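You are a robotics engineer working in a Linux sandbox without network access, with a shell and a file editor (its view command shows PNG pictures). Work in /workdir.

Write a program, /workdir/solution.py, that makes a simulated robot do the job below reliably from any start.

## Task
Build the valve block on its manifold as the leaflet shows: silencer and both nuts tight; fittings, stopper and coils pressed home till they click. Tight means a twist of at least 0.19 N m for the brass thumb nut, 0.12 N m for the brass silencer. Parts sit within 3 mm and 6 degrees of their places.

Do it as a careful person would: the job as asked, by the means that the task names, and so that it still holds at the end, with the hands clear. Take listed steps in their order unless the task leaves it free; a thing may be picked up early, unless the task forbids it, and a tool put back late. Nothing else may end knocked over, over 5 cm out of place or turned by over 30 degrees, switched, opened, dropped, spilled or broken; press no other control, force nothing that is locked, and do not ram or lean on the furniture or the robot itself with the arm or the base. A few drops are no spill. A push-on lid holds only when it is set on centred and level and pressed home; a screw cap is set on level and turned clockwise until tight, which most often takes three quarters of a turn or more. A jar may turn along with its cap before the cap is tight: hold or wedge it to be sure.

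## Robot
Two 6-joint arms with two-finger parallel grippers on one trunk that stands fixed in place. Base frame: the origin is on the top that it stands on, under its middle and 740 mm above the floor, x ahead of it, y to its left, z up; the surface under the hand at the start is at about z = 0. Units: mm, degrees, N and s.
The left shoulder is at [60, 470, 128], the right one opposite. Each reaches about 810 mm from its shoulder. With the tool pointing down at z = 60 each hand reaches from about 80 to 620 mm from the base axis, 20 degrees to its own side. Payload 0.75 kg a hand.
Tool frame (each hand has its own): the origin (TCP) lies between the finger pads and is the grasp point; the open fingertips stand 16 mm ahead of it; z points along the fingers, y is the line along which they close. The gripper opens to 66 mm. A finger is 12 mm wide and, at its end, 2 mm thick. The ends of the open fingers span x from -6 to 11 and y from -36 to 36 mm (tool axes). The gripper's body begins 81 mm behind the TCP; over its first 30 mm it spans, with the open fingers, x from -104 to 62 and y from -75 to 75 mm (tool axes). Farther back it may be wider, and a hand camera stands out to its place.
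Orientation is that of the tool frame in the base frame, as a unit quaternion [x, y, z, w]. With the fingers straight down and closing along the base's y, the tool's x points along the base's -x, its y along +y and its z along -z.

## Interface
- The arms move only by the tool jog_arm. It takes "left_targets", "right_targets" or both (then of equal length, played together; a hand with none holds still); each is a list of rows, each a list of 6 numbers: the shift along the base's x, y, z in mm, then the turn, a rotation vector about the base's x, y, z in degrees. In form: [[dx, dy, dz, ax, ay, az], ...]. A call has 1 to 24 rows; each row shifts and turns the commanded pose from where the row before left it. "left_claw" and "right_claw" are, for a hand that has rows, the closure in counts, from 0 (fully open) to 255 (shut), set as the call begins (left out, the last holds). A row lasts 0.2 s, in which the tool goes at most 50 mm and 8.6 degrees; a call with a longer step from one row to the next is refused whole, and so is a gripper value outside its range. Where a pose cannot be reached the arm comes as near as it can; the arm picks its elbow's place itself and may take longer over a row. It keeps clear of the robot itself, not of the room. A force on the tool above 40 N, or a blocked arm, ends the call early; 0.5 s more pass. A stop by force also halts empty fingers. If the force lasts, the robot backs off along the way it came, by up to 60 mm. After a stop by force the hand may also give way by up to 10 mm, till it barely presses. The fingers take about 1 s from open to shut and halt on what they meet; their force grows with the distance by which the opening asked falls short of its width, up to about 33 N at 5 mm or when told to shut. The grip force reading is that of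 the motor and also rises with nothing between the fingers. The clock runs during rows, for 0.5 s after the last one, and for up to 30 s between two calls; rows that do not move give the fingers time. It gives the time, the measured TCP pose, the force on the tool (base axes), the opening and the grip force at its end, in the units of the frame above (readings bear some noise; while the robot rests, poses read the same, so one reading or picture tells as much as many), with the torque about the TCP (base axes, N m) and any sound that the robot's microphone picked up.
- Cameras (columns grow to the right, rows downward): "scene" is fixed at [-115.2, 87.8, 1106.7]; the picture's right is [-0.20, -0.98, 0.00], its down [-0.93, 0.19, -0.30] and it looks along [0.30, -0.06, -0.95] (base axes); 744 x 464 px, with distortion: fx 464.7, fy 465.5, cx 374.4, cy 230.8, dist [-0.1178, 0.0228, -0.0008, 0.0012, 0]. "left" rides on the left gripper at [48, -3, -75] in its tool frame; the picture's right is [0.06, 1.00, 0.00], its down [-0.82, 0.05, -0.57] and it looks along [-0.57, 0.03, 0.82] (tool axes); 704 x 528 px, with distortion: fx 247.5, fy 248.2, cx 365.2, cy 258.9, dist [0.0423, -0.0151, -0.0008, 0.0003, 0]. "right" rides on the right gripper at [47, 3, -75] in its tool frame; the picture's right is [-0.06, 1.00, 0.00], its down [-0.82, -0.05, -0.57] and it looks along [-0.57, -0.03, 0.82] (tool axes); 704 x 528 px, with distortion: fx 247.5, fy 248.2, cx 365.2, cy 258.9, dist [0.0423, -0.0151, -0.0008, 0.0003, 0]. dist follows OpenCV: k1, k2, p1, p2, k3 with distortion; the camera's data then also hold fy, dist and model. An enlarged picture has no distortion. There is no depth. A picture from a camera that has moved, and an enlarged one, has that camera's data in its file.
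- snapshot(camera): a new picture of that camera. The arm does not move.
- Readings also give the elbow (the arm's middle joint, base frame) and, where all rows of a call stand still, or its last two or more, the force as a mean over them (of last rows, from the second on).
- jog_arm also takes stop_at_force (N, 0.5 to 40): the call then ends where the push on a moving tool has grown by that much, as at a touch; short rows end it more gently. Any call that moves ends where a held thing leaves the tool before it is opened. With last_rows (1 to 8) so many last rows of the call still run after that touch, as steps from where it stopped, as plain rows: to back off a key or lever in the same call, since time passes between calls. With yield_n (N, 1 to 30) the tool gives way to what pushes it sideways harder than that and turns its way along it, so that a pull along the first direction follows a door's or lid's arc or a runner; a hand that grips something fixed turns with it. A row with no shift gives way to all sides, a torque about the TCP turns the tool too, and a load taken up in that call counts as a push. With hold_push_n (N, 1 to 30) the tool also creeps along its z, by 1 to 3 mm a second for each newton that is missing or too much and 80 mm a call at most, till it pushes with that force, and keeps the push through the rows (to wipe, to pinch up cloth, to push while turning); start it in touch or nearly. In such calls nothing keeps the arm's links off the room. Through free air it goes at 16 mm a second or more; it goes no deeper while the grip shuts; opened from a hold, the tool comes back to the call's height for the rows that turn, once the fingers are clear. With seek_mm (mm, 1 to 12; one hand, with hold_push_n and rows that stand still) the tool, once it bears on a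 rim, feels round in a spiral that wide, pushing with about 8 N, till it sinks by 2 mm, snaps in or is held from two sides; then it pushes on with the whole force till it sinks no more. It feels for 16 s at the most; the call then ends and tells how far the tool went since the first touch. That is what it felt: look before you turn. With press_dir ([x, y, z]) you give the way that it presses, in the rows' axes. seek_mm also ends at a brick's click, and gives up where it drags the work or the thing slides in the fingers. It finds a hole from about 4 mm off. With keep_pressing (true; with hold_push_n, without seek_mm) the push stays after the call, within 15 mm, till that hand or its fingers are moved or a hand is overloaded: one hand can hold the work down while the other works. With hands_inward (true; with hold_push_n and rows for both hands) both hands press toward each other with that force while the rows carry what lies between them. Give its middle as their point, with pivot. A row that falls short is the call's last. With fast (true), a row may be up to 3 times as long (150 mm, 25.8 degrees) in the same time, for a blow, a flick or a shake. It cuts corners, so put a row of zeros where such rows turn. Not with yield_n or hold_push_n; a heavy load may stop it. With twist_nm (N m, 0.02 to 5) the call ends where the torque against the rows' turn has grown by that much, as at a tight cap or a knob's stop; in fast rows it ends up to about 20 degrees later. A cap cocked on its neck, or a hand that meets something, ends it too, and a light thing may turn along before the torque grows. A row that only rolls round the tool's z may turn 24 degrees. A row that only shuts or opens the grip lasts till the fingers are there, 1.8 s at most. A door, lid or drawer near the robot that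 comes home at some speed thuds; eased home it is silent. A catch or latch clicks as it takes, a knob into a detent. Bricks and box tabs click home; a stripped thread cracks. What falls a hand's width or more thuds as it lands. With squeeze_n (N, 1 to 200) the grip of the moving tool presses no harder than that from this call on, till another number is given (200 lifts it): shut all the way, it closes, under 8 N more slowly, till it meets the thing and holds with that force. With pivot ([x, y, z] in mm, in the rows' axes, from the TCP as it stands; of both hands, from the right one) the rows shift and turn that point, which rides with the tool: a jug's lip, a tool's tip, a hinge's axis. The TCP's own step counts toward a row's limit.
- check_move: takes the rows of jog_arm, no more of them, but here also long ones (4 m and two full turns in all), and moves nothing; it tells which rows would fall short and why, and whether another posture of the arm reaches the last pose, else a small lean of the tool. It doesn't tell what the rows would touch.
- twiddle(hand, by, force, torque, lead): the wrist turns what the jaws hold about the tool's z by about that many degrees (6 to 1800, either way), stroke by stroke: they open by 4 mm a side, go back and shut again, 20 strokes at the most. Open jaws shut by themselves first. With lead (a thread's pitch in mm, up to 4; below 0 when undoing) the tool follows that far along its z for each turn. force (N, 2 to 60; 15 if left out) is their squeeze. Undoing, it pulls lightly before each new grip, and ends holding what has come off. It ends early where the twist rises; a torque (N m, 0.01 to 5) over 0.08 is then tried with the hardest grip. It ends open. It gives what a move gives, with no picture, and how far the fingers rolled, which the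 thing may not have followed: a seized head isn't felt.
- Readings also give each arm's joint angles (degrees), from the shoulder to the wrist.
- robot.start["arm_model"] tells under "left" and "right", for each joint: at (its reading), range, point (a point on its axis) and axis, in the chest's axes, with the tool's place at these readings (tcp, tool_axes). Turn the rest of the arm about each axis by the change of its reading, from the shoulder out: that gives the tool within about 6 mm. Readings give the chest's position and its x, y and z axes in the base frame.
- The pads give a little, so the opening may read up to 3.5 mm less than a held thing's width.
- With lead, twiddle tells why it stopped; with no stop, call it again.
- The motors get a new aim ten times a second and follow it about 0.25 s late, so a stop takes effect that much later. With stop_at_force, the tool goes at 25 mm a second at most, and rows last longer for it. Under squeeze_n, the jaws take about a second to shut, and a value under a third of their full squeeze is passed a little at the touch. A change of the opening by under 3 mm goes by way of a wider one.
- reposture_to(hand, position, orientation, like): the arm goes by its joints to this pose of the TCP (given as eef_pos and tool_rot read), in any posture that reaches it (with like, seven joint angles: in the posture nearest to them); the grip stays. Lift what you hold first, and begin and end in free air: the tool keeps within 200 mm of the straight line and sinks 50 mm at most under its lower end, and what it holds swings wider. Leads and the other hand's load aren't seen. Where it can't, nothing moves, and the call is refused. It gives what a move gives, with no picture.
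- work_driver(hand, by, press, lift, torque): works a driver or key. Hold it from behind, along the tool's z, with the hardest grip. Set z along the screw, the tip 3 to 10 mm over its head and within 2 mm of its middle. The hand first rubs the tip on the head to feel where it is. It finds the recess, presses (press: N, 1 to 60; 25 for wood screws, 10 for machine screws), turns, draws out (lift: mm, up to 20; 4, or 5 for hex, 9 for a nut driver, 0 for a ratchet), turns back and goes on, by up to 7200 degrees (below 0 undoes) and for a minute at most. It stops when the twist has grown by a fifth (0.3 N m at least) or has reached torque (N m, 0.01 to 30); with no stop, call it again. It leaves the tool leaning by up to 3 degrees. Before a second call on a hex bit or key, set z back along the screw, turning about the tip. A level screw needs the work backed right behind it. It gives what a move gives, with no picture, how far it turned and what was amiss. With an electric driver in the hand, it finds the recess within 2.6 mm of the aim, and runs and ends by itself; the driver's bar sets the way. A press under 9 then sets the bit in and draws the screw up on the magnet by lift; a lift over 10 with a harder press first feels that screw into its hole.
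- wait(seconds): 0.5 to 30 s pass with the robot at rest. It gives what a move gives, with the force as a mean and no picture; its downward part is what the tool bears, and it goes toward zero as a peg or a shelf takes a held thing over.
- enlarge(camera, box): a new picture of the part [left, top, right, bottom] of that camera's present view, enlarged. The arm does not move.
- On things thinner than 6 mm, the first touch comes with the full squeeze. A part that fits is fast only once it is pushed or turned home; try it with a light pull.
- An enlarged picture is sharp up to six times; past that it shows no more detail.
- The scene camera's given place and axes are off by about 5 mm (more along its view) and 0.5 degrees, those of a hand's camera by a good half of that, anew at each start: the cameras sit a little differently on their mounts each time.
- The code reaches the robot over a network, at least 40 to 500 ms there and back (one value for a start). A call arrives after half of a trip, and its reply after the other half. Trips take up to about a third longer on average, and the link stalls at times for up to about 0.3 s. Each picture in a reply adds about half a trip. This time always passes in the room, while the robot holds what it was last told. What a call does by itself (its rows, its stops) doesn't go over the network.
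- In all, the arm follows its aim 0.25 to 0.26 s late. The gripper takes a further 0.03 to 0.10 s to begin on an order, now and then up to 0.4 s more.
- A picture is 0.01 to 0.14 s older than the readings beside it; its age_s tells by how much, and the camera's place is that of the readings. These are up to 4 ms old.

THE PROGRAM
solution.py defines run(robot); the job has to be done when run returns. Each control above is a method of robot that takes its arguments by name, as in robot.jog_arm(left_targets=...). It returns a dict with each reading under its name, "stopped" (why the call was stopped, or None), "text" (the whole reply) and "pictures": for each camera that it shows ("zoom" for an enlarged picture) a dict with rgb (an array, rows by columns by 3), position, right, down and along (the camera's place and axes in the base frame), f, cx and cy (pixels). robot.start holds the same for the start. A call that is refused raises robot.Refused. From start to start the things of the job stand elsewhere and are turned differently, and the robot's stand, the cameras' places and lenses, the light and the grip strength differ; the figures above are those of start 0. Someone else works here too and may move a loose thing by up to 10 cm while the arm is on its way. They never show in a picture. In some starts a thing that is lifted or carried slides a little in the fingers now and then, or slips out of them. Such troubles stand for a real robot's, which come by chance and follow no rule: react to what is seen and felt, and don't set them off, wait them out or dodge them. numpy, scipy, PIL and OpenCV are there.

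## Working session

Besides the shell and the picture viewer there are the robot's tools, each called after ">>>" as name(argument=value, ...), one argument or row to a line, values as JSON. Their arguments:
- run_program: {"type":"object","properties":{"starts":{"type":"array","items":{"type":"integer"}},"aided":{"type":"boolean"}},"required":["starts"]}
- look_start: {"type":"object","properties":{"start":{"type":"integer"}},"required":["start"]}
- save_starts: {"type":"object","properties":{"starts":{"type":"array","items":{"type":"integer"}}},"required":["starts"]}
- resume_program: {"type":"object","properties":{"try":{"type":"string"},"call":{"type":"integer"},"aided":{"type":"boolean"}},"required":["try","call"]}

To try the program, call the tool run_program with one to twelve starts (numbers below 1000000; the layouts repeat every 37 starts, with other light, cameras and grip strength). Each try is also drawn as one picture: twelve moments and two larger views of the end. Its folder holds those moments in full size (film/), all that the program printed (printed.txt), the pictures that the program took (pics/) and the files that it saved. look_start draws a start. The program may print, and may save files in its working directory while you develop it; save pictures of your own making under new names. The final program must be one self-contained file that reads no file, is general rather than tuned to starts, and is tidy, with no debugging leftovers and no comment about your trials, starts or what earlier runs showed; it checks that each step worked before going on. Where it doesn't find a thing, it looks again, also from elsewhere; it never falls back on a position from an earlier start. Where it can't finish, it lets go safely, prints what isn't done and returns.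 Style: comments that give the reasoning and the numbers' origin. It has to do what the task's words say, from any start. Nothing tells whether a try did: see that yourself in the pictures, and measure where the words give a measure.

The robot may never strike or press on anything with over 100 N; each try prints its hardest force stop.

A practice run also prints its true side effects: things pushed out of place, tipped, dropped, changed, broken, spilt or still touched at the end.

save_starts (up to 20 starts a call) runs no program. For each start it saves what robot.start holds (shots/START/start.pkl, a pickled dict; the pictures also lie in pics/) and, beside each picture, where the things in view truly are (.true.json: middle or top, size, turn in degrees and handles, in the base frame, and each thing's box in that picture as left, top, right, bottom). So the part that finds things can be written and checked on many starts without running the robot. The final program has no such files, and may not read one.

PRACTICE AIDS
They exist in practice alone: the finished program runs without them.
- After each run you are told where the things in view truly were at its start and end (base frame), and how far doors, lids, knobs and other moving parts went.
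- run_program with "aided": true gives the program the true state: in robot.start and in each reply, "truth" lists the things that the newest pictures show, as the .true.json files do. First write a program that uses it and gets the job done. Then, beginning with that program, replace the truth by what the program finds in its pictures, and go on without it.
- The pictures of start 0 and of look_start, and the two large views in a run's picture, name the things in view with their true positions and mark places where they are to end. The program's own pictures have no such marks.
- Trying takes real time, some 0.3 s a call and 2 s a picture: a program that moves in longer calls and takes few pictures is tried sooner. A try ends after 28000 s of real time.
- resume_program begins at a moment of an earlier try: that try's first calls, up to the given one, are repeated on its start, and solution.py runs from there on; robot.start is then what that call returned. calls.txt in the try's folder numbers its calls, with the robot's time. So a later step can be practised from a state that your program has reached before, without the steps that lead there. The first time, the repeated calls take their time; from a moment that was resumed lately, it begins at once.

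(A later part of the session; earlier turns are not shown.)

```bash
cd /workdir && sed -n 331,800p solution.py
```

```text
        """Play joint aims, one a row; steps too long for one row are split."""
        rows = []
        for aim in aims:
            whole = step_between(self.chain.forward(self.aim)[0], self.chain.forward(aim)[0])
            count = int(max(norm(whole[:3]) / 44, norm(whole[3:]) / 7.8)) + 1  # limits: 50 mm, 8.6 deg
            stops = [self.chain.forward(self.aim + (aim - self.aim) * k / count)[0] for k in range(count + 1)]
            rows += [step_between(a, b) for a, b in zip(stops, stops[1:])]
            self.aim = aim
        return all(self.play(part) for part in np.array_split(np.array(rows), -(-len(rows) // 24)))

    def roll(self, steps):
        """Turn the last joint alone, by these steps of 24 degrees at most. Gives the twist that it then exerts."""
        axis = self.chain.forward(self.aim)[0][:3, 2]
        self.aim = self.aim + vec(0, 0, 0, 0, 0, sum(steps))
        if not self.play([np.r_[0, 0, 0, axis * step] for step in [*steps, 0]]):
            raise Trouble("the %s wrist was stopped: %s" % (self.hand, self.why))
        return -self.torque @ axis

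    def allows(self, stops, first=0):
        """Whether the controller, which keeps the arm off the robot's body, would let it go through these readings.

        Only the way from the stop of the index first on is judged.
        """
        aims, count = [self.aim, *map(self.rest_aim, stops)], 24 // len(stops)
        path = [self.aim] + [q for a, b in zip(aims, aims[1:]) for q in np.linspace(a, b, count + 1)[1:]]
        tools = [self.chain.forward(q)[0] for q in path]
        rows = [step_between(a, b).round(3).tolist() for a, b in zip(tools, tools[1:])]
        text = self.robot.check_move(**{self.hand + "_targets": rows})["text"]
        return all(int(row) <= first * count for row in re.findall(r"\d+", text.split("(")[0]))

    def follow(self, path):
        """Go through joint readings in free air. Each joint is led by as much as it will trail."""
        aims, before, lead = [], self.q, np.zeros(6)
        for q in path:
            lead = np.where(abs(q - before) > 0.02, np.sign(q - before), lead)
            aims.append(self.rest_aim(q) + STICK * lead)
            before = q
        start, goal = self.q, path[-1]
        done = self.send(aims + [aims[-1], self.rest_aim(goal)])
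        if done:
            self.correct_aim(self.q - goal, (abs(goal - start) > 1.0) & (abs(self.q - start) > 1.0))
        return done

    def sweep(self, start, goal, pace=40.0):
        """Joint readings from start to goal, pace mm (or 7 degrees) apart."""
        whole = step_between(self.true_pose(start), self.true_pose(goal))
        count = int(np.ceil(max(norm(whole[:3]) / pace, norm(whole[3:]) / 7, abs(goal - start).max() / 10)))
        return [start + (goal - start) * (k + 1) / count for k in range(count)] or [goal]

    def straight(self, T, pace):
        """Joint readings on the straight way to the true pose T, pace mm apart."""
        start = self.true_pose()
        whole = step_between(start, T)
        count = int(max(norm(whole[:3]) / pace, norm(whole[3:]) / 7)) + 1
        path = [self.joints_for(pose(start[:3, 3] + whole[:3] * k / count, rot(whole[3:] * k / count) @ start[:3, :3]))
                for k in range(1, count + 1)]
        if np.isnan(path).any():
            raise Trouble("a straight move leaves the %s arm's reach" % self.hand)
        return path

    def line(self, T, pace):
        if not self.follow(self.straight(T, pace)):
            raise Trouble("the %s arm was stopped: %s" % (self.hand, self.why))

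    def rise(self, height):
        """Go straight up by so much, or as far as the arm reaches. If the robot's body bars that, back away from it."""
        for lift in np.arange(height, 4, -5.0):
            goal = shifted(self.true_pose(), EZ * lift)
            if self.margin(self.joints_for(goal)) > -0.99:
                away = -15 * self.toward_body(goal)
                if not away.any():
                    self.line(goal, 12)
                elif not self.follow(self.straight(goal, 12)):
                    self.line(shifted(self.true_pose(), away + 3 * EZ), 5)
                    self.line(shifted(goal, away), 12)
                return

    def set_claw(self, opening):
        self.claw = int(round(np.clip(255 * (1 - opening / OPEN), 0, 255)))

    def grip(self, opening):
        self.set_claw(opening)
        self.send([self.aim])


def camera_pose(picture):
    axes = np.transpose([picture["right"], picture["down"], picture["along"]])
    return pose(picture["position"], rot(turn_of(axes)))


# ----------------------------------------------------------------------------------------------
# Shapes, as unions of convex solids. Sizes were measured in enlarged pictures.
# ----------------------------------------------------------------------------------------------

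def ring(radius, z, count, x=0.0, y=0.0):
    a = (np.arange(count) + 0.5) * 2 * np.pi / count
    return np.c_[x + radius * np.cos(a), y + radius * np.sin(a), np.full(count, float(z))]


def ring_edge(radius, z, spacing, x=0.0, y=0.0):
    """Points of a level circle, and its direction at each."""
    points = ring(radius, z, max(10, int(2 * np.pi * radius / spacing)), x, y)
    return points, np.cross(EZ, unit(points - (x, y, z)))


def straight_edge(a, b, spacing):
    count = max(2, int(norm(b - a) / spacing))
    return a + (b - a) * (np.arange(count)[:, None] + 0.5) / count, np.tile(unit(b - a), (count, 1))


class Solid:
    """A convex solid, kept as its corners and its faces' planes."""

    def __init__(self, corners, colour=None):
        self.corners, self.colour = np.array(corners, float), colour
        self.planes = np.unique(ConvexHull(self.corners).equations.round(5), axis=0)
        self.middle, self.low, self.high = self.corners.mean(0), self.corners.min(0), self.corners.max(0)
        self.radius = np.linalg.norm(self.corners - self.middle, axis=1).max()

    def distance(self, points):
        """How far points lie outside (exact before a face, too small before an edge)."""
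        return (points @ self.planes[:, :3].T + self.planes[:, 3]).max(-1)

    def crossing(self, points, ends, grow=0.0):
        """The shares of the ways from points to ends at which they enter and leave it; reversed for a miss."""
        start = points @ self.planes[:, :3].T + self.planes[:, 3] - grow
        rate = ends @ self.planes[:, :3].T + self.planes[:, 3] - grow - start
        rate = np.where(abs(rate) < 1e-9, 1e-9, rate)
        cut = -start / rate
        return np.where(rate < 0, cut, 0).max(1, initial=0), np.where(rate > 0, cut, 1).min(1, initial=1)

    def hides(self, points, eye, grow):
        """Whether the solid, grown by so much, lies between each point and the eye."""
        return np.less(*self.crossing(points, eye, grow))

    def edges(self, eye, spacing):
        return []


class Box(Solid):
    def __init__(self, x, y, z, colour=None):
        super().__init__(list(itertools.product(x, y, z)), colour)
        self.ends = np.array([x, y, z], float)

    def edges(self, eye, spacing):
        facing = np.c_[eye < self.ends[:, 0], eye > self.ends[:, 1]]
        found = []
        for along, i, j in itertools.product(range(3), (0, 1), (0, 1)):
            first, second = (along + 1) % 3, (along + 2) % 3
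            if facing[first, i] or facing[second, j]:
                ends = np.zeros((2, 3))
                ends[:, along] = self.ends[along]
                ends[:, first], ends[:, second] = self.ends[first, i], self.ends[second, j]
                found.append(straight_edge(*ends, spacing))
        return found

    def surface(self, spacing):
        grid = np.stack(np.meshgrid(*[np.linspace(a, b, int((b - a) / spacing) + 2) for a, b in self.ends]), -1)
        grid = grid.reshape(-1, 3)
        return grid[self.distance(grid) > -1e-6]


class Round(Solid):
    """An upright cylinder or cone."""

    def __init__(self, radius, z, colour=None, top_radius=None, x=0.0, y=0.0):
        self.radii, self.z, self.at = (radius, top_radius or radius), z, (x, y)
        super().__init__(np.vstack([ring(r, h, 20, x, y) for r, h in zip(self.radii, z)]), colour)

    def edges(self, eye, spacing):
        found = [ring_edge(r, h, spacing, *self.at) for r, h in zip(self.radii, self.z)]
        # The sides' outline lies where a plane through the eye touches the cone.
        away = eye[:2] - self.at
        widening = (self.radii[1] - self.radii[0]) / (self.z[1] - self.z[0])
        share = (self.radii[0] + widening * (eye[2] - self.z[0])) / max(norm(away), 1e-6)
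        for sign in (-1, 1) if abs(share) < 0.9 else ():
            a = heading(away) * RAD + sign * np.arccos(share)
            ends = [vec(self.at[0] + r * np.cos(a), self.at[1] + r * np.sin(a), h) for r, h in zip(self.radii, self.z)]
            found.append(straight_edge(*ends, spacing))
        return found

    def surface(self, spacing):
        count = int((self.z[1] - self.z[0]) / spacing) + 2
        rings = [ring_edge(r, h, spacing, *self.at)[0]
                 for r, h in zip(np.linspace(*self.radii, count), np.linspace(*self.z, count))]
        return np.vstack(rings + [[[*self.at, h] for h in self.z]])


class Shape:
    """Solids and the circles (x, y, z, radius) that show on them. Upright, it stands on z = 0."""

    def __init__(self, solids, circles=(), spacing=4.0):
        self.solids, self.circles = solids, circles
        self.corners = np.vstack([s.corners for s in solids])
        self.middle = (self.corners.min(0) + self.corners.max(0)) / 2
        self.radius = np.linalg.norm(self.corners - self.middle, axis=1).max()
        self.height = self.corners[:, 2].max()
        self.skin = np.vstack([s.surface(spacing) for s in solids])
        self.colours = sorted({s.colour for s in solids} - {None})

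    def bottom(self, T):
        return carry(T, self.corners)[:, 2].min()

    def top(self):
        """The height of the face over its origin."""
        return max(solid.high[2] for solid in self.solids if solid.distance(EZ * solid.middle[2]) < 0)

    def resting(self, R):
        """The pose, turned by R, that rests on z = 0 with its middle over the origin."""
        return pose((*-(R @ self.middle)[:2], -(self.corners @ R[2]).min()), R)

    def edges(self, eye, spacing):
        """Points and directions of the edges that an eye sees, all in the shape's own frame."""
        found = [edge for solid in self.solids for edge in solid.edges(eye, spacing)]
        found += [ring_edge(r, z, spacing * 0.7, x, y) for x, y, z, r in self.circles]
        points, directions = (np.vstack(part) for part in zip(*found))
        seen = ~np.any([solid.hides(points, eye, -0.2) for solid in self.solids], 0)
        return points[seen], directions[seen]


# The manifold's frame has its origin on the top face, in the middle of the rows of ports.
DECK = 26.0  # height of that face over the table
STATIONS = (63.0, 21.0, -21.0, -63.0)  # y of the four valves, from the left
FRONT = -48.0  # x of the holes for silencer, fittings and stopper
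EXHAUST = 102.0  # y of the silencer's hole
POSTS = ((-12.0, 100.0), (-12.0, -100.0))
STEM = 16.0  # x of a valve's stem
MANIFOLD_FACE = Shape([Box((-66, 36), (-118, 118), (-DECK, 0))],
                      [(x, y, 0, 3.25) for x in (-9, 0, 9) for y in STATIONS]
                      + [(FRONT, y, 0, 4.05) for y in STATIONS] + [(FRONT, EXHAUST, 0, 5.1)], 6.0)
MANIFOLD_TOP = Box((-62, 32), (-114, 114), (-0.1, 0))
MANIFOLD_PINS = Shape([Round(2.5, (0, 15), x=x, y=y) for x in (-20, 20) for y in STATIONS]
                      + [Round(r, z, x=x, y=y) for x, y in POSTS for r, z in ((7, (0, 36)), (2.9, (36, 59.5)))],
                      spacing=3.0)
MANIFOLD_TABS = [Box((-27, -3), y, (-DECK, 8 - DECK)) for y in ((118, 138), (-138, -118))]
MANIFOLD = Shape(MANIFOLD_FACE.solids + MANIFOLD_PINS.solids + MANIFOLD_TABS, MANIFOLD_FACE.circles, 3.0)
MANIFOLD_MARKS = Shape(MANIFOLD_FACE.solids + MANIFOLD_PINS.solids, MANIFOLD_FACE.circles)
MAST_FOOT = Shape([Round(52, (0, 54)), Round(42, (54, 108))], spacing=8.0)
MAST = Shape([Round(24, (0, 900))], spacing=12.0)
MAST_POSE = pose((0, 0, 95), rot(EY * -18))
ARM_BASE = Shape([Round(106, (0, 12)), Round(80, (12, 160))], spacing=8.0)
# The leaflet is an A3 sheet on a stand that leans back by 30 degrees; its frame is on the table.
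LEAFLET = Shape([Box((-1, 0), (-210, 210), (0, 297))], spacing=100.0)
LEAFLET_LEAN = pose((0, 0, 7), rot(EY * 30))
STAND = Shape([Box((-8, 12), (-219, 219), (-6, 307))], spacing=10.0)
STAND_FOOT = Shape([Box((0, 175), (-219, 219), (0, 12))], spacing=12.0)


class Kind:
    """A kind of part.

    grips lists how fingers can take it: the heading of the closing axis, the width across that,
    the spots that the pads may lie on, and the lowest height for the fingertips.
    turns are the turns about its upright axis that leave it the same; tumbles are the other ways
    in which it can come to rest, as turns from upright; tipped are turns from which it falls upright,
    well short of its balance (70 degrees for a seal, 61 for the strap).
    """

    def __init__(self, name, shape, grips, turns, tumbles=(), tipped=()):
        self.name, self.shape, self.grips, self.turns = name, shape, grips, turns
        self.round = len(turns) > 2
        self.spins = np.array([pose(R=rot(EZ * turn)) for turn in turns])
        self.rests = [shape.resting(rot(turn)) for turn in [(0, 0, 0), *tumbles]]
        self.tipped = [shape.resting(rot(turn)) for turn in tipped]


def valve(name, colour):
    # It is 56 by 22 by 28, but the body's edges are rounded and so show 0.2 mm further in.
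    # The white one has no stem, and where its bare metal base lies uppermost that looks white too.
    blank = colour == "white"
    solids = [Box((-27.9, 27.9), (-10.9, 10.9), (0, 10), colour if blank else None),
              Box((-27.8, 27.8), (-10.8, 10.8), (10, 27.8), colour)]
    stem = [] if blank else [Round(4.5, (27.8, 44.5), x=STEM), Round(4.5, (44.5, 46), None, 3.2, STEM)]
    grips = [(0, 22, [(x, 0, 21) for x in (0, -12, 12)], 12), (90, 56, [(0, 0, 21)], 12)]
    tumbles = [(90, 0, 0), (0, 90, 0)] + ([(-90, 0, 0), (0, -90, 0), (0, 203, 0)] if stem else [(180, 0, 0)])
    shape = Shape(solids + stem, [(x, 0, 0, 3.25) for x in (-20, 20)])
    return Kind(name, shape, grips, (0,) if stem else (0, 180), tumbles)


def turned_part(name, solids, circles, width, height, lowest, tilts=(90, 180)):
    """A round kind. It is gripped at one height, where it has this width, and comes to rest at these tilts."""
    return Kind(name, Shape(solids, circles, 3.0), [(0, width, [(0, 0, height)], lowest)], range(0, 360, 15),
                [(0, tilt, 0) for tilt in tilts])


SILENCER = turned_part("silencer", [Round(4.9, (0, 8), "brass"), Round(11.8, (8, 22), "brass"),
                                    Round(10, (22, 42), "bronze", 8), Round(8, (42, 44), "bronze", 6)],
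                       (), 23.6, 17, 11, (100, 180))
FITTING = turned_part("fitting", [Round(3.9, (0, 10)), Round(7.5, (10, 16)), Round(7.5, (16, 32), "blue")],
                      [(0, 0, 32, 2.9)], 15, 23, 17)
STOPPER = turned_part("stopper", [Round(3.9, (0, 10), "red"), Round(7.5, (10, 26), "red"),
                                  Round(7.5, (26, 28), "red", 5.7)], (), 15, 18, 11.5)
NUT = turned_part("thumb nut", [Round(7, (0, 6), "brass"), Round(13, (6, 18), "brass")],
                  [(0, 0, 18, 3.3)], 26, 13, 7, (90, 180, 44))
COIL = turned_part("coil", [Round(11, (0, 23.7), "black"), Round(4, (23.7, 25.3), "red")], [(0, 0, 0, 4.7)], 22, 12, 4)
SEAL = Kind("seal", Shape([Box((-27.9, 27.9), (-10.9, 10.9), (0, 8), "orange")],
                          [(x, 0, 8, 3.1) for x in (-20, -9, 0, 9, 20)]),
            [(0, 22, [(x, 0, 5.5) for x in (0, -10, 10, -18, 18)], 1.5), (90, 56, [(0, 0, 5.5)], 1.5)],
            (0, 180), [(90, 0, 0)], [(45, 0, 0)])
STRAP = Kind("strap", Shape([Box((-9, 9), (-114, 114), (0, 10), "dark")], [(0, y, 10, 3.4) for y in (-100, 100)]),
             [(90, 18, [(0, y, 7) for y in (0, -12, 12)], 2)], (0, 180), [(0, 90, 0)], [(0, 50, 0)])
RACK = Kind("rack", Shape([Box((-18, 18), (-94, 94), (0, 16), "dark")],
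                          [(0, y, 16, 4.2) for y in range(-76, 77, 38)]), [], (0, 180))
SPOT = turned_part("spot", [Round(1, (-10, 0))], (), 0, 0, 0)  # no part: a point to put the fingertips on
BLOCK = valve("blanking block", "white")
VALVES = [valve(colour + " valve", colour) for colour in ("blue", "green", "yellow")] + [BLOCK]


def finger(side):
    """A finger's hull at zero opening: x from, x to, inner and outer y, for four heights z."""
    levels = ((TIP, -5, 7, 0, 2), (0, -11, 13, 1.3, 8.5), (-45, -31, 30, 5, 27), (-73, -33, 27, 6, 28))
    return Solid([(x, side * y, z) for z, x0, x1, y0, y1 in levels for x in (x0, x1) for y in (y0, y1)])


FINGERS = {side: finger(side) for side in (-1, 1)}
# The rest of the hand, with 5 mm to spare all round.
HAND_BODY = (Box((-45, 36), (-82, 82), (-107, -67)),  # the rail of the fingers
             Box((25, 68), (-17, 17), (-99, -66)),  # the hand's camera
             Box((-122, -35), (-37, 37), (-145, -86)),  # the bracket opposite
             Box((-47, 45), (-45, 45), (-235, -100)))  # the wrist
HAND_CORNERS = np.vstack([box.corners for box in HAND_BODY])
LINK = Round(50, (-40, 340))  # generous for the upper arm and the forearm


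def fingers_at(T, opening):
    return [(FINGERS[side], T @ pose((0, side * opening / 2, 0))) for side in FINGERS]


# ----------------------------------------------------------------------------------------------
# Pictures, and fitting a known shape to the edges in one
# ----------------------------------------------------------------------------------------------

class View:
    """A picture with its lens and the best guess T at its camera's true pose."""

    def __init__(self, picture, T=None):
        self.rgb = picture["rgb"]
        self.size = np.array(self.rgb.shape[1::-1])
        self.focal = vec(picture["f"], picture.get("fy", picture["f"]))
        self.centre = vec(picture["cx"], picture["cy"])
        self.dist = np.array(picture.get("dist", np.zeros(5)), float)
        self.T = camera_pose(picture) if T is None else T
        self.blockers = []  # (solid, pose) of what rides in front of the camera

    def smooth(self):
        return cv2.GaussianBlur(self.rgb.astype(np.float32), (0, 0), 0.7)

    def light(self):
        """The picture with its gamma undone. Only in this is a blurred edge steepest where it truly lies."""
        return cv2.GaussianBlur(self.rgb.astype(np.float32) ** 2.2, (0, 0), 0.7)

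    def project(self, points):
        local = carry(inv(self.T), points)
        depth = np.maximum(local[..., 2], 1.0)
        x, y = local[..., 0] / depth, local[..., 1] / depth
        k1, k2, p1, p2, k3 = self.dist
        r2 = np.minimum(x * x + y * y, 3.5)  # past the picture's corners the polynomial turns back
        gain = 1 + r2 * (k1 + r2 * (k2 + r2 * k3))
        bent = np.stack([x * gain + 2 * p1 * x * y + p2 * (r2 + 2 * x * x),
                         y * gain + p1 * (r2 + 2 * y * y) + 2 * p2 * x * y], -1)
        return bent * self.focal + self.centre

    def rays(self, pixels):
        flat = (np.asarray(pixels, float).reshape(-1, 1, 2) - self.centre) / self.focal
        flat = cv2.undistortPointsIter(flat, np.eye(3), self.dist, None, None, (3, 20, 1e-7))[:, 0]
        return np.c_[flat, np.ones(len(flat))] @ self.T[:3, :3].T

    def on_level(self, pixels, z):
        rays = self.rays(pixels)
        return self.T[:3, 3] + rays * (z - self.T[2, 3]) / np.minimum(rays[:, 2:], -1e-3)

    def scale_at(self, point):
        """Pixels to the millimetre."""
        return self.focal[0] / max(carry(inv(self.T), point)[2], 1.0)

    def inside(self, pixels, border=0):
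        return ((pixels >= border) & (pixels <= self.size - 1 - border)).all(-1)

    def lookup(self, image, points):
        """An image's values where these points show; zero for those outside it."""
        pixels = self.project(points)
        spots = np.clip(np.rint(pixels), 0, self.size - 1).astype(int)
        return image[spots[..., 1], spots[..., 0]] * self.inside(pixels)

    def hidden(self, points, blockers, grow):
        covered = np.zeros(len(points), bool)
        for solid, T in blockers:
            back = inv(T)
            covered |= solid.hides(carry(back, points), carry(back, self.T[:3, 3]), grow)
        return covered

    def cover(self, bodies, grow=0.0):
        """The pixels that these (solid, pose) pairs fill, each grown by so many millimetres."""
        mask = np.zeros(self.size[::-1], np.uint8)
        for solid, T in bodies:
            polygon = self.silhouette(solid, T)
            if polygon is not None:
                cv2.fillPoly(mask, [np.rint(polygon * 16).astype(np.int32)], 1, cv2.LINE_8, 4)
                width = int(2 * grow * self.scale_at(carry(T, solid.middle)))
                if width:
                    cv2.polylines(mask, [np.rint(polygon).astype(np.int32)], True, 1, min(width, 60))
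        return mask > 0

    def silhouette(self, solid, T):
        """A solid's outline in pixels, with its sides bent as the lens bends them."""
        local = carry(inv(self.T) @ T, solid.corners)
        ahead, behind = local[local[:, 2] > 5], local[local[:, 2] <= 5]
        if not len(ahead):
            return None
        if len(behind):
            share = (ahead[:, None, 2:] - 5) / (ahead[:, None, 2:] - behind[None, :, 2:])
            ahead = np.vstack([ahead, (ahead[:, None] + share * (behind[None] - ahead[:, None])).reshape(-1, 3)])
        hull = cv2.convexHull((ahead[:, :2] / ahead[:, 2:]).astype(np.float32))[:, 0]
        if self.dist.any():
            shares = np.linspace(0, 1, int(np.clip(8 * np.ptp(hull), 1, 24)), endpoint=False)[:, None]
            hull = (hull[:, None] + (np.roll(hull, -1, 0) - hull)[:, None] * shares).reshape(-1, 2)
        return np.clip(self.project(carry(self.T, np.c_[hull, np.ones(len(hull))] * 100)), -30000, 30000)


def sample(image, pixels):
    pixels = pixels.astype(np.float32)
    return cv2.remap(image, pixels[..., 0], pixels[..., 1], cv2.INTER_LINEAR, borderMode=cv2.BORDER_REPLICATE)


def contrast(image, pixels, normals, offsets):
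    """The change of colour per pixel along each normal, at the given even offsets."""
    step = offsets[1] - offsets[0]
    wide = np.r_[offsets[0] - step, offsets, offsets[-1] + step]
    spots = pixels[:, None] + normals[:, None] * wide[:, None]
    along = normals[:, None, ::-1] * (-1.5, 1.5)  # a mean along the edge quiets the grain
    colours = (sample(image, spots - along) + sample(image, spots) + sample(image, spots + along)) / 3
    return np.linalg.norm(colours[:, 2:] - colours[:, :-2], axis=-1) / (2 * step)


class Fit:
    """The pose at which a shape's edges lie best on those of a picture, and of any further ones.

    spread gives how far the guess may be off, along and about the axes of the frame pivot, which
    rides with the shape. A random search picks the right edges; least squares then polish.
    T is the result, support the share of the visible edges found, and sharpness the inverse
    covariance that the picture alone gives, in the pivot's frame.
    """

    def __init__(self, view, shape, guess, spread, blockers=(), pivot=None, grow=0.7, further=()):
        self.view, self.views = view, [view, *further]
        self.shape, self.blockers, self.grow = shape, list(blockers), grow
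        self.pivot = pose(shape.middle) if pivot is None else pivot
        self.guess, self.spread = guess, np.maximum(np.array(spread, float), 1e-4)
        self.spacing = max(5 / view.scale_at(carry(guess, shape.middle)), shape.radius / 45)
        self.T, self.support, self.count, self.sharpness = guess, 0.0, 0, np.zeros((6, 6))
        change = np.zeros(6)
        if len(self.outlines(change)[1]) < 15:
            return
        change = self.search(self.search(change, self.spread), self.spread / 4)
        for window in (3.0, 2.0, 1.5, 1.5):
            change = self.polish(change, window)
        self.change, self.T = change, self.placed(change)

    def placed(self, change):
        return altered(self.guess @ self.pivot, change) @ inv(self.pivot)

    def outlines(self, change):
        """(view, pixels, normals) of the visible edges, and how the pose moves those pixels along their normals."""
        T, outlines, slopes = self.placed(change), [], []
        for view in self.views:
            points, directions = self.shape.edges(carry(inv(T), view.T[:3, 3]), self.spacing)
            world = carry(T, points)
            keep = view.inside(view.project(world), 4) & ~view.hidden(world, view.blockers + self.blockers, self.grow)
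```

```bash
cd /workdir && sed -n 801,1290p solution.py
```

```text
            points, directions, pixels = points[keep], directions[keep], view.project(world[keep])
            normals = unit(view.project(carry(T, points + 0.05 * directions)) - pixels)[:, ::-1] * (1, -1)
            outlines += [(view, pixels, normals)] if keep.any() else []
            nudged = [view.project(carry(self.placed(change + 0.01 * e), points)) for e in np.eye(6)]
            slopes.append([((moved - pixels) * normals).sum(1) / 0.01 for moved in nudged])
        return outlines, np.hstack(slopes).T

    def search(self, change, spread):
        outlines, slopes = self.outlines(change)
        if len(slopes) < 15:
            return change
        swings = np.linalg.norm(slopes * spread, axis=1)
        reach = int(np.clip(2.8 * swings.max(), 4, 90))
        offsets = np.arange(-reach, reach + 1.0)
        strength = np.tanh(np.vstack([contrast(view.smooth, *edges, offsets) for view, *edges in outlines]) / 9)
        rows, random = np.arange(len(slopes)), np.random.default_rng(0)
        best, width = np.zeros((1, 6)), 1.2
        for _ in range(7):  # the fittest poses breed, in ever smaller steps
            blur = 1 + 2 * int(np.median(swings) * width / 6)
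            table = cv2.blur(maximum_filter1d(strength, blur, axis=1), (max(3, blur), 1))
            trials = best[random.integers(len(best), size=700)] + random.normal(size=(700, 6)) * spread * width
            trials[:len(best)] = best
            columns = np.clip(np.rint(trials @ slopes.T).astype(int) + reach, 0, 2 * reach)
            score = table[rows, columns].mean(1) - 0.004 * (((change + trials) / self.spread) ** 2).sum(1)
            best, width = trials[np.argsort(-score)[:12]], width * 0.55
        return change + best[0]

    def polish(self, change, window):
        outlines, slopes = self.outlines(change)
        self.count = len(slopes)
        if self.count < 15:
            return change
        offsets = np.arange(-window - 1, window + 1.01, 0.5)
        strength = np.vstack([contrast(view.light, *edges, offsets) for view, *edges in outlines])
        seeming = np.vstack([contrast(view.smooth, *edges, offsets) for view, *edges in outlines])
        strength *= seeming.max(1, keepdims=True) / (strength.max(1, keepdims=True) + 1e-6)
        rows, peak = np.arange(self.count), 2 + strength[:, 2:-2].argmax(1)
        before, top, after = (strength[rows, peak + k] for k in (-2, 0, 2))
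        found = (top > 3.0) & (top >= np.maximum(before, after))
        miss = offsets[peak] + np.clip(0.5 * (before - after) / np.minimum(before - 2 * top + after, -1e-3), -0.5, 0.5)
        step, trust = np.zeros(6), found * np.tanh(top / 12)
        for _ in range(4):
            weight = trust / (1 + ((miss - slopes @ step) / (window / 3)) ** 2)
            self.sharpness = slopes.T @ (slopes * weight[:, None])  # as if each point were good to 1 px
            step = np.linalg.solve(self.sharpness + np.diag(self.spread ** -2),
                                   slopes.T @ (weight * miss) - change / self.spread ** 2)
        self.support = (found & (abs(miss - slopes @ step) < 1.0)).mean()
        return change + step


def fit_near_or_far(view, shape, guesses, near, far, **options):
    """The best fit within the spread near of a guess, unless one within the spread far is clearly better."""
    close = max((Fit(view, shape, guess, near, **options) for guess in guesses), key=lambda fit: fit.support)
    wide = Fit(view, shape, close.guess, far, **options)
    return wide if wide.support > max(close.support + 0.12, 0.6) else close


def facing(view, T, point):
    """A frame at a point of the body at T (in the body's axes), its z along the line of sight."""
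    sight = unit(point - carry(inv(T), view.T[:3, 3]))
    return pose(point, swing(-EZ, sight) @ DOWN)


class TopView:
    """A picture redrawn as a map of the level z; seen tells which cells the picture covers."""

    def __init__(self, view, z, xs, ys, cell):
        self.corner, self.cell, self.z = vec(xs[0], ys[0]), cell, z
        x, y = np.meshgrid(np.arange(*xs, cell), np.arange(*ys, cell), indexing="ij")
        points = np.stack([x, y, np.full(x.shape, z)], -1)
        self.grey = sample(view.smooth, view.project(points)).mean(-1)
        self.seen = view.lookup(~view.cover(view.blockers, 3.0), points)

    def matches(self, draw, size, yaws, scales):
        """(likeness, pose) of the best place for each turn of a pattern, the best first.

        draw(paint) lays the pattern down by calls of paint(polygon, brightness).
        """
        def relief(image, weight):
            around = cv2.GaussianBlur(image * weight, (0, 0), 8) / (cv2.GaussianBlur(weight, (0, 0), 8) + 1e-4)
            return cv2.GaussianBlur(np.tanh((image - around) / 25) * weight, (0, 0), 1.2)

        half, found = int(size / 2 / self.cell), []
        image = np.pad(relief(self.grey, self.seen.astype(np.float32)), half)
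        for yaw, scale in itertools.product(yaws, scales):
            canvas = np.zeros((2 * half + 1,) * 2, np.uint8) + 128

            def paint(polygon, brightness):
                spots = (polygon @ rot(EZ * yaw).T)[:, 1::-1] * scale / self.cell + half
                cv2.fillConvexPoly(canvas, np.rint(spots * 16).astype(np.int32), 128 + brightness, cv2.LINE_AA, 4)

            draw(paint)
            pattern = relief(canvas.astype(np.float32), np.ones(canvas.shape, np.float32))
            likeness = cv2.matchTemplate(image, pattern, cv2.TM_CCORR) / (pattern ** 2).sum()
            at = np.unravel_index(likeness.argmax(), likeness.shape)
            found.append((likeness.max(), pose((*(self.corner + vec(*at) * self.cell), self.z), rot(EZ * yaw))))
        return sorted(found, key=lambda match: -match[0])


def find_manifold(view):
    """The best fit of the manifold in a picture whose camera's pose may be degrees off."""
    def draw(paint):
        paint(MANIFOLD_FACE.solids[0].corners[[1, 3, 7, 5]], 25)
        for x, y, _, radius in MANIFOLD_FACE.circles:
            paint(ring(radius, 0, 10, x, y), -70 if x > FRONT else -10)

    matches = TopView(view, DECK, (100, 620), (-330, 330), 2.0).matches(draw, 300, range(-32, 33, 4), (0.95, 1.0, 1.05))
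    fits = [Fit(view, MANIFOLD_FACE, T, (3, 3, 14, 3.5, 3.5, 2.5), [(s, T) for s in MANIFOLD_PINS.solids],
                facing(view, T, vec(-15, 0, 0)), 2.0) for _, T in matches[:4]]
    return max(fits, key=lambda fit: fit.support * min(fit.count, 150))


def paper_ends(view, T):
    """The share of a leaflet's visible rim at which it is brighter 4 mm inside than 4 mm outside."""
    points, directions = LEAFLET.edges(vec(-500, 0, 150), 8.0)
    inward = np.cross(directions, EX)
    inward *= np.sign(((LEAFLET.middle - points) * inward).sum(1))[:, None]
    seen = view.inside(view.project(carry(T, points)), 4) & ~view.hidden(carry(T, points), view.blockers, 2.0)
    inner, outer = (view.lookup(view.smooth.mean(-1), carry(T, points + inward * way)) for way in (4, -4))
    return (inner > 1.04 * outer)[seen].sum() / max(seen.sum(), 40)


# ----------------------------------------------------------------------------------------------
# The work cell: what stands where, and how a hand gets about and looks
# ----------------------------------------------------------------------------------------------

class Thing:
    def __init__(self, name, shape, T):
        self.name, self.shape, self.T = name, shape, T

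    def middle(self):
        return carry(self.T, self.shape.middle)


class Part(Thing):
    """A loose part, until it has a seat.

    proof is how well it fitted in one view, up to 2; endless once it was seen from all sides.
    """

    def __init__(self, kind, T, proof):
        super().__init__(kind.name, kind.shape, T)
        self.kind, self.seat, self.proof = kind, None, proof
        self.error = np.zeros(3)  # by how much the hand that last looked at it in its seat saw it displaced
        self.fitted = None  # its pose in that look, if it could be made out

    def askew(self):
        """Whether it lies on the work or leans on something."""
        ups = (np.array(self.kind.rests)[:, None] @ self.kind.spins)[..., 2, :3]
        return self.shape.bottom(self.T) > DECK - 4 or (ups @ self.T[2, :3]).max() < np.cos(10 * RAD)


def bodies_of(things):
    return [(solid, thing.T) for thing in things for solid in thing.shape.solids]


def lowest_of(bodies):
    return min(carry(T, solid.corners)[:, 2].min() for solid, T in bodies)


class Room:
    """The things to keep clear of, as a cloud of points on their skins; only those over the height above."""

    def __init__(self, things, above):
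        self.clouds = [carry(thing.T, thing.shape.skin) for thing in things]
        self.clouds = [cloud[cloud[:, 2] > above] for cloud in self.clouds]
        self.clouds = [cloud for cloud in self.clouds if len(cloud)]
        self.low, self.high = (np.array([end(cloud, 0) for cloud in self.clouds]) for end in (np.min, np.max))

    def clearance(self, T, opening, load=(), cap=30.0, floor=0.0):
        """The least gap, up to cap, round a hand at T and its load of (solid, pose in the tool).

        Fingers and load are measured against a table of the height floor.
        """
        low = fingers_at(T, opening) + [(solid, T @ place) for solid, place in load]
        high = [(box, T) for box in HAND_BODY]
        gap = min(cap, lowest_of(low) - floor, lowest_of(high))
        for solid, at in low + high:
            corners = carry(at, solid.corners)
            low, high = corners.min(0) - max(gap, 0), corners.max(0) + max(gap, 0)
            for k in np.flatnonzero(((self.high > low) & (self.low < high)).all(1)):
                points = self.clouds[k]
                for axis in (2, 1, 0):
                    points = points[(points[:, axis] > low[axis]) & (points[:, axis] < high[axis])]
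                gap = solid.distance(carry(inv(at), points)).min(initial=gap)
        return gap


class Cell:
    def __init__(self, robot):
        self.robot = robot
        self.arms = [Arm(robot, hand) for hand in ("left", "right")]
        self.things = [Thing("mast", MAST, MAST_POSE), Thing("mast's foot", MAST_FOOT, np.eye(4))]
        self.things += [Thing("arm base", ARM_BASE, pose((*arm.chain.shoulder[:2], 0))) for arm in self.arms]
        self.manifold = None
        self.sightings = []

    def room(self, part, T=None):
        """The room round a part. Given its pose, what it stands on is left out: fingertips may come close to that."""
        above = -1.0 if T is None else part.shape.bottom(T) + 2
        return Room([thing for thing in self.things if thing is not part], above)

    # Getting about

    def raised(self, arm, q, lift, pull):
        """q with the wrist so much higher and nearer to the shoulder, and the tool turned alike."""
        T, points, _ = arm.chain.forward(q)
        wrist = points[4] - arm.chain.shoulder
        height = wrist[2] + lift
        longest = arm.chain.upper + arm.chain.fore - 8
        radius = min(max(norm(wrist[:2]) - pull, min(norm(wrist[:2]), 260)),
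                     np.sqrt(max(longest ** 2 - height ** 2, 1)))
        found = arm.chain.solve(shifted(T, np.r_[unit(wrist[:2]) * radius, height] - wrist))
        return found if arm.margin(found) > 0 else q

    def backed(self, arm, q, by):
        """q with the hand so much farther from the robot's body, if it is near that."""
        tool = arm.true_pose(q)
        found = arm.joints_for(shifted(tool, (EZ / 4 - arm.toward_body(tool)) * by))
        return found if arm.toward_body(tool).any() and arm.margin(found) > 0 else q

    def route(self, arm, goal):
        """A path to the joint readings goal: the lowest of a few that keeps clear of everything."""
        room, load = self.room(arm.held), arm.load(np.eye(4))

        def gap(q):  # a part that has been moved may stand anywhere, and the tallest is 46 mm high
            return room.clearance(arm.true_pose(q), arm.opening, load, floor=35.0)

        ends = [(arm.true_pose(q)[:3, 3], gap(q)) for q in (arm.q, goal)]

        def spare(q):  # the gap asked for grows with the distance from a tight start or goal
            here = arm.true_pose(q)[:3, 3]
            return gap(q) - min(25, *[min(0.8 * end, end) - 1 + 0.15 * norm(here - point) for point, end in ends])

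        def near_body(path):
            return any(arm.toward_body(arm.true_pose(q)).any() for q in path)

        best, detours = (-10, None), ((0, 0), (40, 0), (80, 0), (0, 60), (50, 80), (130, 40), (100, 160), (160, 260))
        for (lift, pull), back in itertools.product(detours, (0, 80) if near_body([arm.q, goal]) else (0,)):
            first, last = self.backed(arm, arm.q, back), self.backed(arm, goal, back)
            stops = [arm.q, first, self.raised(arm, first, lift, pull), self.raised(arm, last, lift, pull), last, goal]
            stops = [arm.q] + [b for a, b in zip(stops, stops[1:-1]) if b is not a and b is not goal] + [goal]
            path = [q for a, b in zip(stops, stops[1:]) for q in arm.sweep(a, b, 20)]
            worst = min(map(spare, path))
            if worst > best[0] and near_body(path) and not arm.allows(stops[1:]):
                worst = min(worst, 0) - 6
            if worst > best[0]:
                best = (worst, stops)
            if worst >= 0:
                break
        if not best[1]:
            raise Trouble("no free way was found for the %s hand" % arm.hand)
        return [q for a, b in zip(best[1], best[1][1:]) for q in arm.sweep(a, b)]

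    def other(self, arm):
        return self.arms[arm is self.arms[0]]

    def in_the_way(self, arm):
        """Whether the other hand is near the middle of the table."""
        return self.other(arm).true_pose()[1, 3] * arm.side > -330

    def travel(self, arm, goal):
        if self.in_the_way(arm):
            self.park(self.other(arm))
        self.go(arm, goal)

    def go(self, arm, goal):
        if np.isnan(goal).any():
            raise Trouble("the %s arm is too short" % arm.hand)
        for _ in range(2):
            if arm.follow(self.route(arm, goal)):
                return
        raise Trouble("the %s arm was stopped on its way: %s" % (arm.hand, arm.why))

    def park(self, arm):
        self.go(arm, arm.joints_for(pose(arm.chain.shoulder * (1, 1, 0) + (260, 0, 230), DOWN)))

    # Looking

    def lens(self, arm, q, opening):
        """A view with no picture: what the hand's camera would take in at the readings q."""
        view = View(self.robot.start["pictures"][arm.hand], arm.true_pose(q) @ arm.mount)
        view.blockers = fingers_at(arm.true_pose(q), opening)
        return view

    def look(self, arm, points=None, zoom=6.0):
        """A picture from the hand's camera; given points, the part of it that holds them."""
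        box = None
        if points is not None:
            lens = self.lens(arm, arm.q, arm.opening)
            pixels = np.clip(lens.project(points), 0, lens.size)
            size = lens.size * np.clip((np.ptp(pixels, axis=0) / lens.size).max(), 1 / zoom, 1)
            corner = np.clip((pixels.min(0) + pixels.max(0) - size) / 2, 0, lens.size - size)
            if size[0] < 0.8 * lens.size[0]:
                box = [int(v) for v in np.r_[corner, corner + size]]
        if box:
            picture = self.robot.enlarge(camera=arm.hand, box=box)["pictures"]["zoom"]
        else:
            picture = self.robot.snapshot(camera=arm.hand)["pictures"][arm.hand]
        arm.read_camera(picture)
        view = View(picture, arm.true_pose() @ arm.mount)
        view.blockers = fingers_at(arm.true_pose(), arm.opening)
        return view

    def viewpoint(self, arm, target, distance, roll=0.0, lean=0.0, side=0.0):
        """Joint readings that show target just over the fingertips, or None.

        The hand is rolled from its arm's plane, and leans outward and sideways by about as much as
        asked: more outward where the arm is too short.
        """
        room, load = self.room(arm.held), arm.load(np.eye(4))
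        outward = rot(EZ * heading(target - arm.chain.shoulder))
        sight = unit(vec(-0.15, 0, 1))
        for more, far in sorted(itertools.product((0, -10, 10, 20, 30, 40, 50), (0, 40, 80, 140)),
                                key=lambda c: abs(c[0]) * 3 + c[1]):
            R = outward @ rot((side, -min(lean + more, 55), 0)) @ rot(EZ * roll) @ DOWN
            T = pose(target - R @ (sight * (distance + far) + arm.mount[:3, 3]), R)
            q = arm.joints_for(T)
            if arm.margin(q) > 5 and room.clearance(T, arm.opening, load) >= 28:
                return q
        return None

    # Calibration

    def find_manifold(self, arm):
        """Look for the manifold from high up, from one place after another."""
        first = [self.manifold.middle()] if self.manifold else []
        places = ((300, 0), (300, 130), (220, -100), (400, -100), (180, 100), (420, 120))  # over the table's middle
        for target in first + [vec(x, y * arm.side, DECK) for x, y in places]:
            goal = self.viewpoint(arm, target, 380, roll=-heading(target - arm.chain.shoulder))
            if goal is not None:
                self.travel(arm, goal)
                fit = find_manifold(self.look(arm))
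                if fit.support > 0.7 and fit.count > 200:
                    return fit
        raise Trouble("the manifold was not found")

    def calibrate(self):
        """Find the joints' offsets, the cameras' mounts, the manifold and the leaflet."""
        wall = Thing("the room behind the manifold",
                     Shape([Box((140, 300), (-300, 300), (-DECK, 300))], spacing=15.0), None)
        overviews = []
        for arm in self.arms:
            fit = self.find_manifold(arm)
            overviews.append((arm, arm.q, fit.view))
            if not self.manifold:
                self.manifold = Thing("manifold", MANIFOLD,
                                      pose((*fit.T[:2, 3], DECK), rot(EZ * heading(fit.T[:3, 0]))))
                self.things += [self.manifold, wall]
            self.add_sighting(arm, fit)
            # Distance, roll, lean and side lean vary as widely as the job's own poses will.
            for distance, roll, lean, side in ((270, -10, 0, 0), (240, 100, 0, 0), (240, 50, 10, 22), (230, 0, 40, 0),
                                               (380, -30, 45, 0), (250, -70, 10, -20), (230, 40, -10, 0)):
                wall.T = self.manifold.T
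                goal = self.viewpoint(arm, carry(wall.T, (-15, 35 * arm.side, 0)),
                                      distance, roll * arm.side, lean, side * arm.side)
                if goal is not None:
                    self.travel(arm, goal)
                    self.sight_manifold(arm, self.look(arm, carry(wall.T, MANIFOLD_FACE.corners * 1.25)), 7.0)
            if sum(seen[0] is arm for seen in self.sightings) < 4:
                raise Trouble("the %s camera saw the manifold too seldom to be trusted" % arm.hand)
        self.find_leaflet(overviews, wall)

    def sight_manifold(self, arm, view, play):
        M = self.manifold.T
        fit = Fit(view, MANIFOLD_FACE, M, (play, play, play, 2, 2, 2), [(s, M) for s in MANIFOLD_PINS.solids],
                  facing(view, M, vec(-15, 0, 0)), 2.0)
        if fit.support > 0.65 and fit.count > 120:
            self.add_sighting(arm, fit)

    def find_leaflet(self, overviews, wall):
        """Put the leaflet's stand in the place of the wall that stood in for it, if it is found."""
        M = shifted(self.manifold.T, -EZ * DECK)
        for further in [None] + [(arm, y) for y in (0, 150, -150) for arm in self.arms]:
            if further:
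                arm, y = further
                goal = self.viewpoint(arm, carry(M, (100, y, 0)), 400, 40 * arm.side, 20)
                if goal is None:
                    continue
                self.travel(arm, goal)
                view = self.look(arm)
                overviews = [(arm, arm.q, view)]
            for arm, q, view in overviews:
                view.T, view.blockers = arm.true_pose(q) @ arm.mount, fingers_at(arm.true_pose(q), OPEN)
            views, foot = [view for _, _, view in overviews], inv(LEAFLET_LEAN)
            fits = [Fit(view, LEAFLET, M @ pose((x, y, 0)) @ LEAFLET_LEAN, (12, 12, 1, 0.2, 0.4, 3.5), pivot=foot)
                    for view in views for x in (170, 205, 240) for y in range(-105, 106, 30)]
            # The lines printed on it can pass for its rim in one view, but the paper must end at the rim.
            fit = max(fits, key=lambda fit: fit.support + np.mean([paper_ends(view, fit.T) for view in views]))
            if fit.support > 0.75 and fit.count > 70:
                self.things.remove(wall)
                self.things += [Thing("leaflet", STAND, fit.T),
                                Thing("leaflet's foot", STAND_FOOT, fit.T @ inv(LEAFLET_LEAN))]
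                return

    def add_sighting(self, arm, fit):
        """Add a view of the manifold, and fit everything to all views so far."""
        spread = np.linalg.inv(fit.sharpness + 1e-6 * np.eye(6)) + np.diag(vec(0.2, 0.2, 0.3, 0.06, 0.06, 0.05) ** 2)
        weight = np.linalg.inv(np.linalg.cholesky(spread))
        self.sightings.append((arm, arm.q, inv(fit.view.T) @ fit.T @ fit.pivot, fit.pivot, weight))
        # Per arm: six offsets, and the mount's error as the task gives it; then the manifold's place.
        doubt = np.r_[np.tile(vec(2, 2, 2, 2.5, 2.5, 2.5, 3, 3, 3, 0.3, 0.3, 0.3), 2), 50, 50, 0.3, 10]

        def misfit(x):
            M = self.manifold.T @ pose(x[24:27], rot(EZ * x[27]))
            M[2, 3] = DECK + x[26]
            rows = []
            for who, q, seen, pivot, root in self.sightings:
                own = x[12 * self.arms.index(who):]
                camera = who.true_pose(q, own[:6]) @ altered(who.given_mount, own[6:12])
                miss = root @ change_between(camera @ seen, M @ pivot)
                rows.append(miss / (1 + miss @ miss / 40) ** 0.25)  # a bad view counts for less
            return np.r_[np.ravel(rows), x / doubt]

        known = [np.r_[a.offset, change_between(a.given_mount, a.mount)] for a in self.arms]
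        guess = np.r_[np.ravel(known), np.zeros(4)]
        x = least_squares(misfit, guess, x_scale=doubt, method="lm", ftol=1e-3).x
        for who, own in zip(self.arms, x[:24].reshape(2, 12)):
            who.offset, who.mount = own[:6], altered(who.given_mount, own[6:])
        self.manifold.T = self.manifold.T @ pose((x[24], x[25], 0), rot(EZ * x[27]))


# ----------------------------------------------------------------------------------------------
# Finding the loose parts by their colours and shapes
# ----------------------------------------------------------------------------------------------

# Hue and its tolerance, in degrees, once the table's grey is divided out.
HUES = {"red": (0, 15), "orange": (25, 14), "bronze": (33, 15), "brass": (43, 16), "yellow": (52, 14),
        "green": (131, 40), "blue": (221, 28)}
WARM = ("orange", "bronze", "brass", "yellow")  # these overlap, so a blob of one may be any of them
# The flat tops of strap and rack are black, but with a sheen they are only a little darker than the table.
GREYS = ("black", "dark", "white")
FAMILIES = (WARM, ("red",), ("green",), ("blue",), ("black",), ("dark",), ("white",))
TABLE = Box((-75, 700), (-650, 610), (0, 30))  # the part of the table that the arms can reach


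def ramp(x, zero, one):
    return np.clip((x - zero) / (one - zero), 0, 1)


def disc(diameter):
    return cv2.getStructuringElement(cv2.MORPH_ELLIPSE, (int(diameter) | 1,) * 2)


def stacked(view, shape, T):
    """(colour, outline in pixels) of a shape's solids, the farthest first."""
    height, layers = carry(inv(T), view.T[:3, 3])[2], []
    for solid in sorted(shape.solids, key=lambda s: -abs(s.middle[2] - height)):
        outline = view.silhouette(solid, T)
        if outline is not None and solid.colour == "white":  # only its lit top is brighter than the table
            corners = carry(T, solid.corners)
            top = view.project(corners[np.argsort(corners[:, 2])[4:]]).astype(np.float32)
            layers += [(None, outline), ("white", cv2.convexHull(top)[:, 0])]
        elif outline is not None:
            layers.append((solid.colour, outline))
    return layers


def fill(canvas, polygon, value):
    cv2.fillPoly(canvas, [np.rint(polygon * 16).astype(np.int32)], value, cv2.LINE_8, 4)


class Blob:
    """A patch of one family of colours; cut tells that it may go on behind a finger or the picture's edge."""

    def __init__(self, family, outline, cut):
        self.family, self.cut = family, cut
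        self.middle = (outline.min(0) + outline.max(0)) / 2
        self.size = np.linalg.norm(outline - self.middle, axis=1).max()


class Tints:
    """How much each pixel of a view looks like each of the parts' colours, from 0 to 1.

    clear marks the pixels that may show the table or what is on it: not the fingers, the leaflet or
    the mast. robot marks those that may show the robot's other parts, which have no colour.
    """

    def __init__(self, view, screens, robot, things, grey=None):
        self.view = view
        self.clear = view.cover([(TABLE, np.eye(4))]) & ~view.cover(view.blockers, 1.0) & ~view.cover(screens, 1.0)
        self.robot = view.cover(robot, 3.0)
        self.scale = view.focal[0] / max(view.T[2, 3], 60)  # about so many pixels to the millimetre
        bare = self.clear & ~self.robot & ~view.cover(bodies_of(things), 4.0)
        shade = view.smooth / self.ground(bare, grey)
        hue, saturation, value = cv2.split(cv2.cvtColor(shade, cv2.COLOR_RGB2HSV))
        glare = ramp(view.smooth[..., 0], 232, 250)  # where red is clipped, warm colours pale and drift toward green
        vivid = ramp(saturation + 0.08 * glare, 0.18, 0.32) * ramp(value * saturation, 0.08, 0.16)
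        self.plain = (ramp(saturation, 0.16, 0.1) * ramp(value, 0.6, 0.8) * ramp(value, 1.2, 1.08)).astype(np.float32)
        self.maps = {"black": ramp(value, 0.8, 0.55) * (1 - vivid), "dark": ramp(value, 0.94, 0.78) * (1 - vivid),
```

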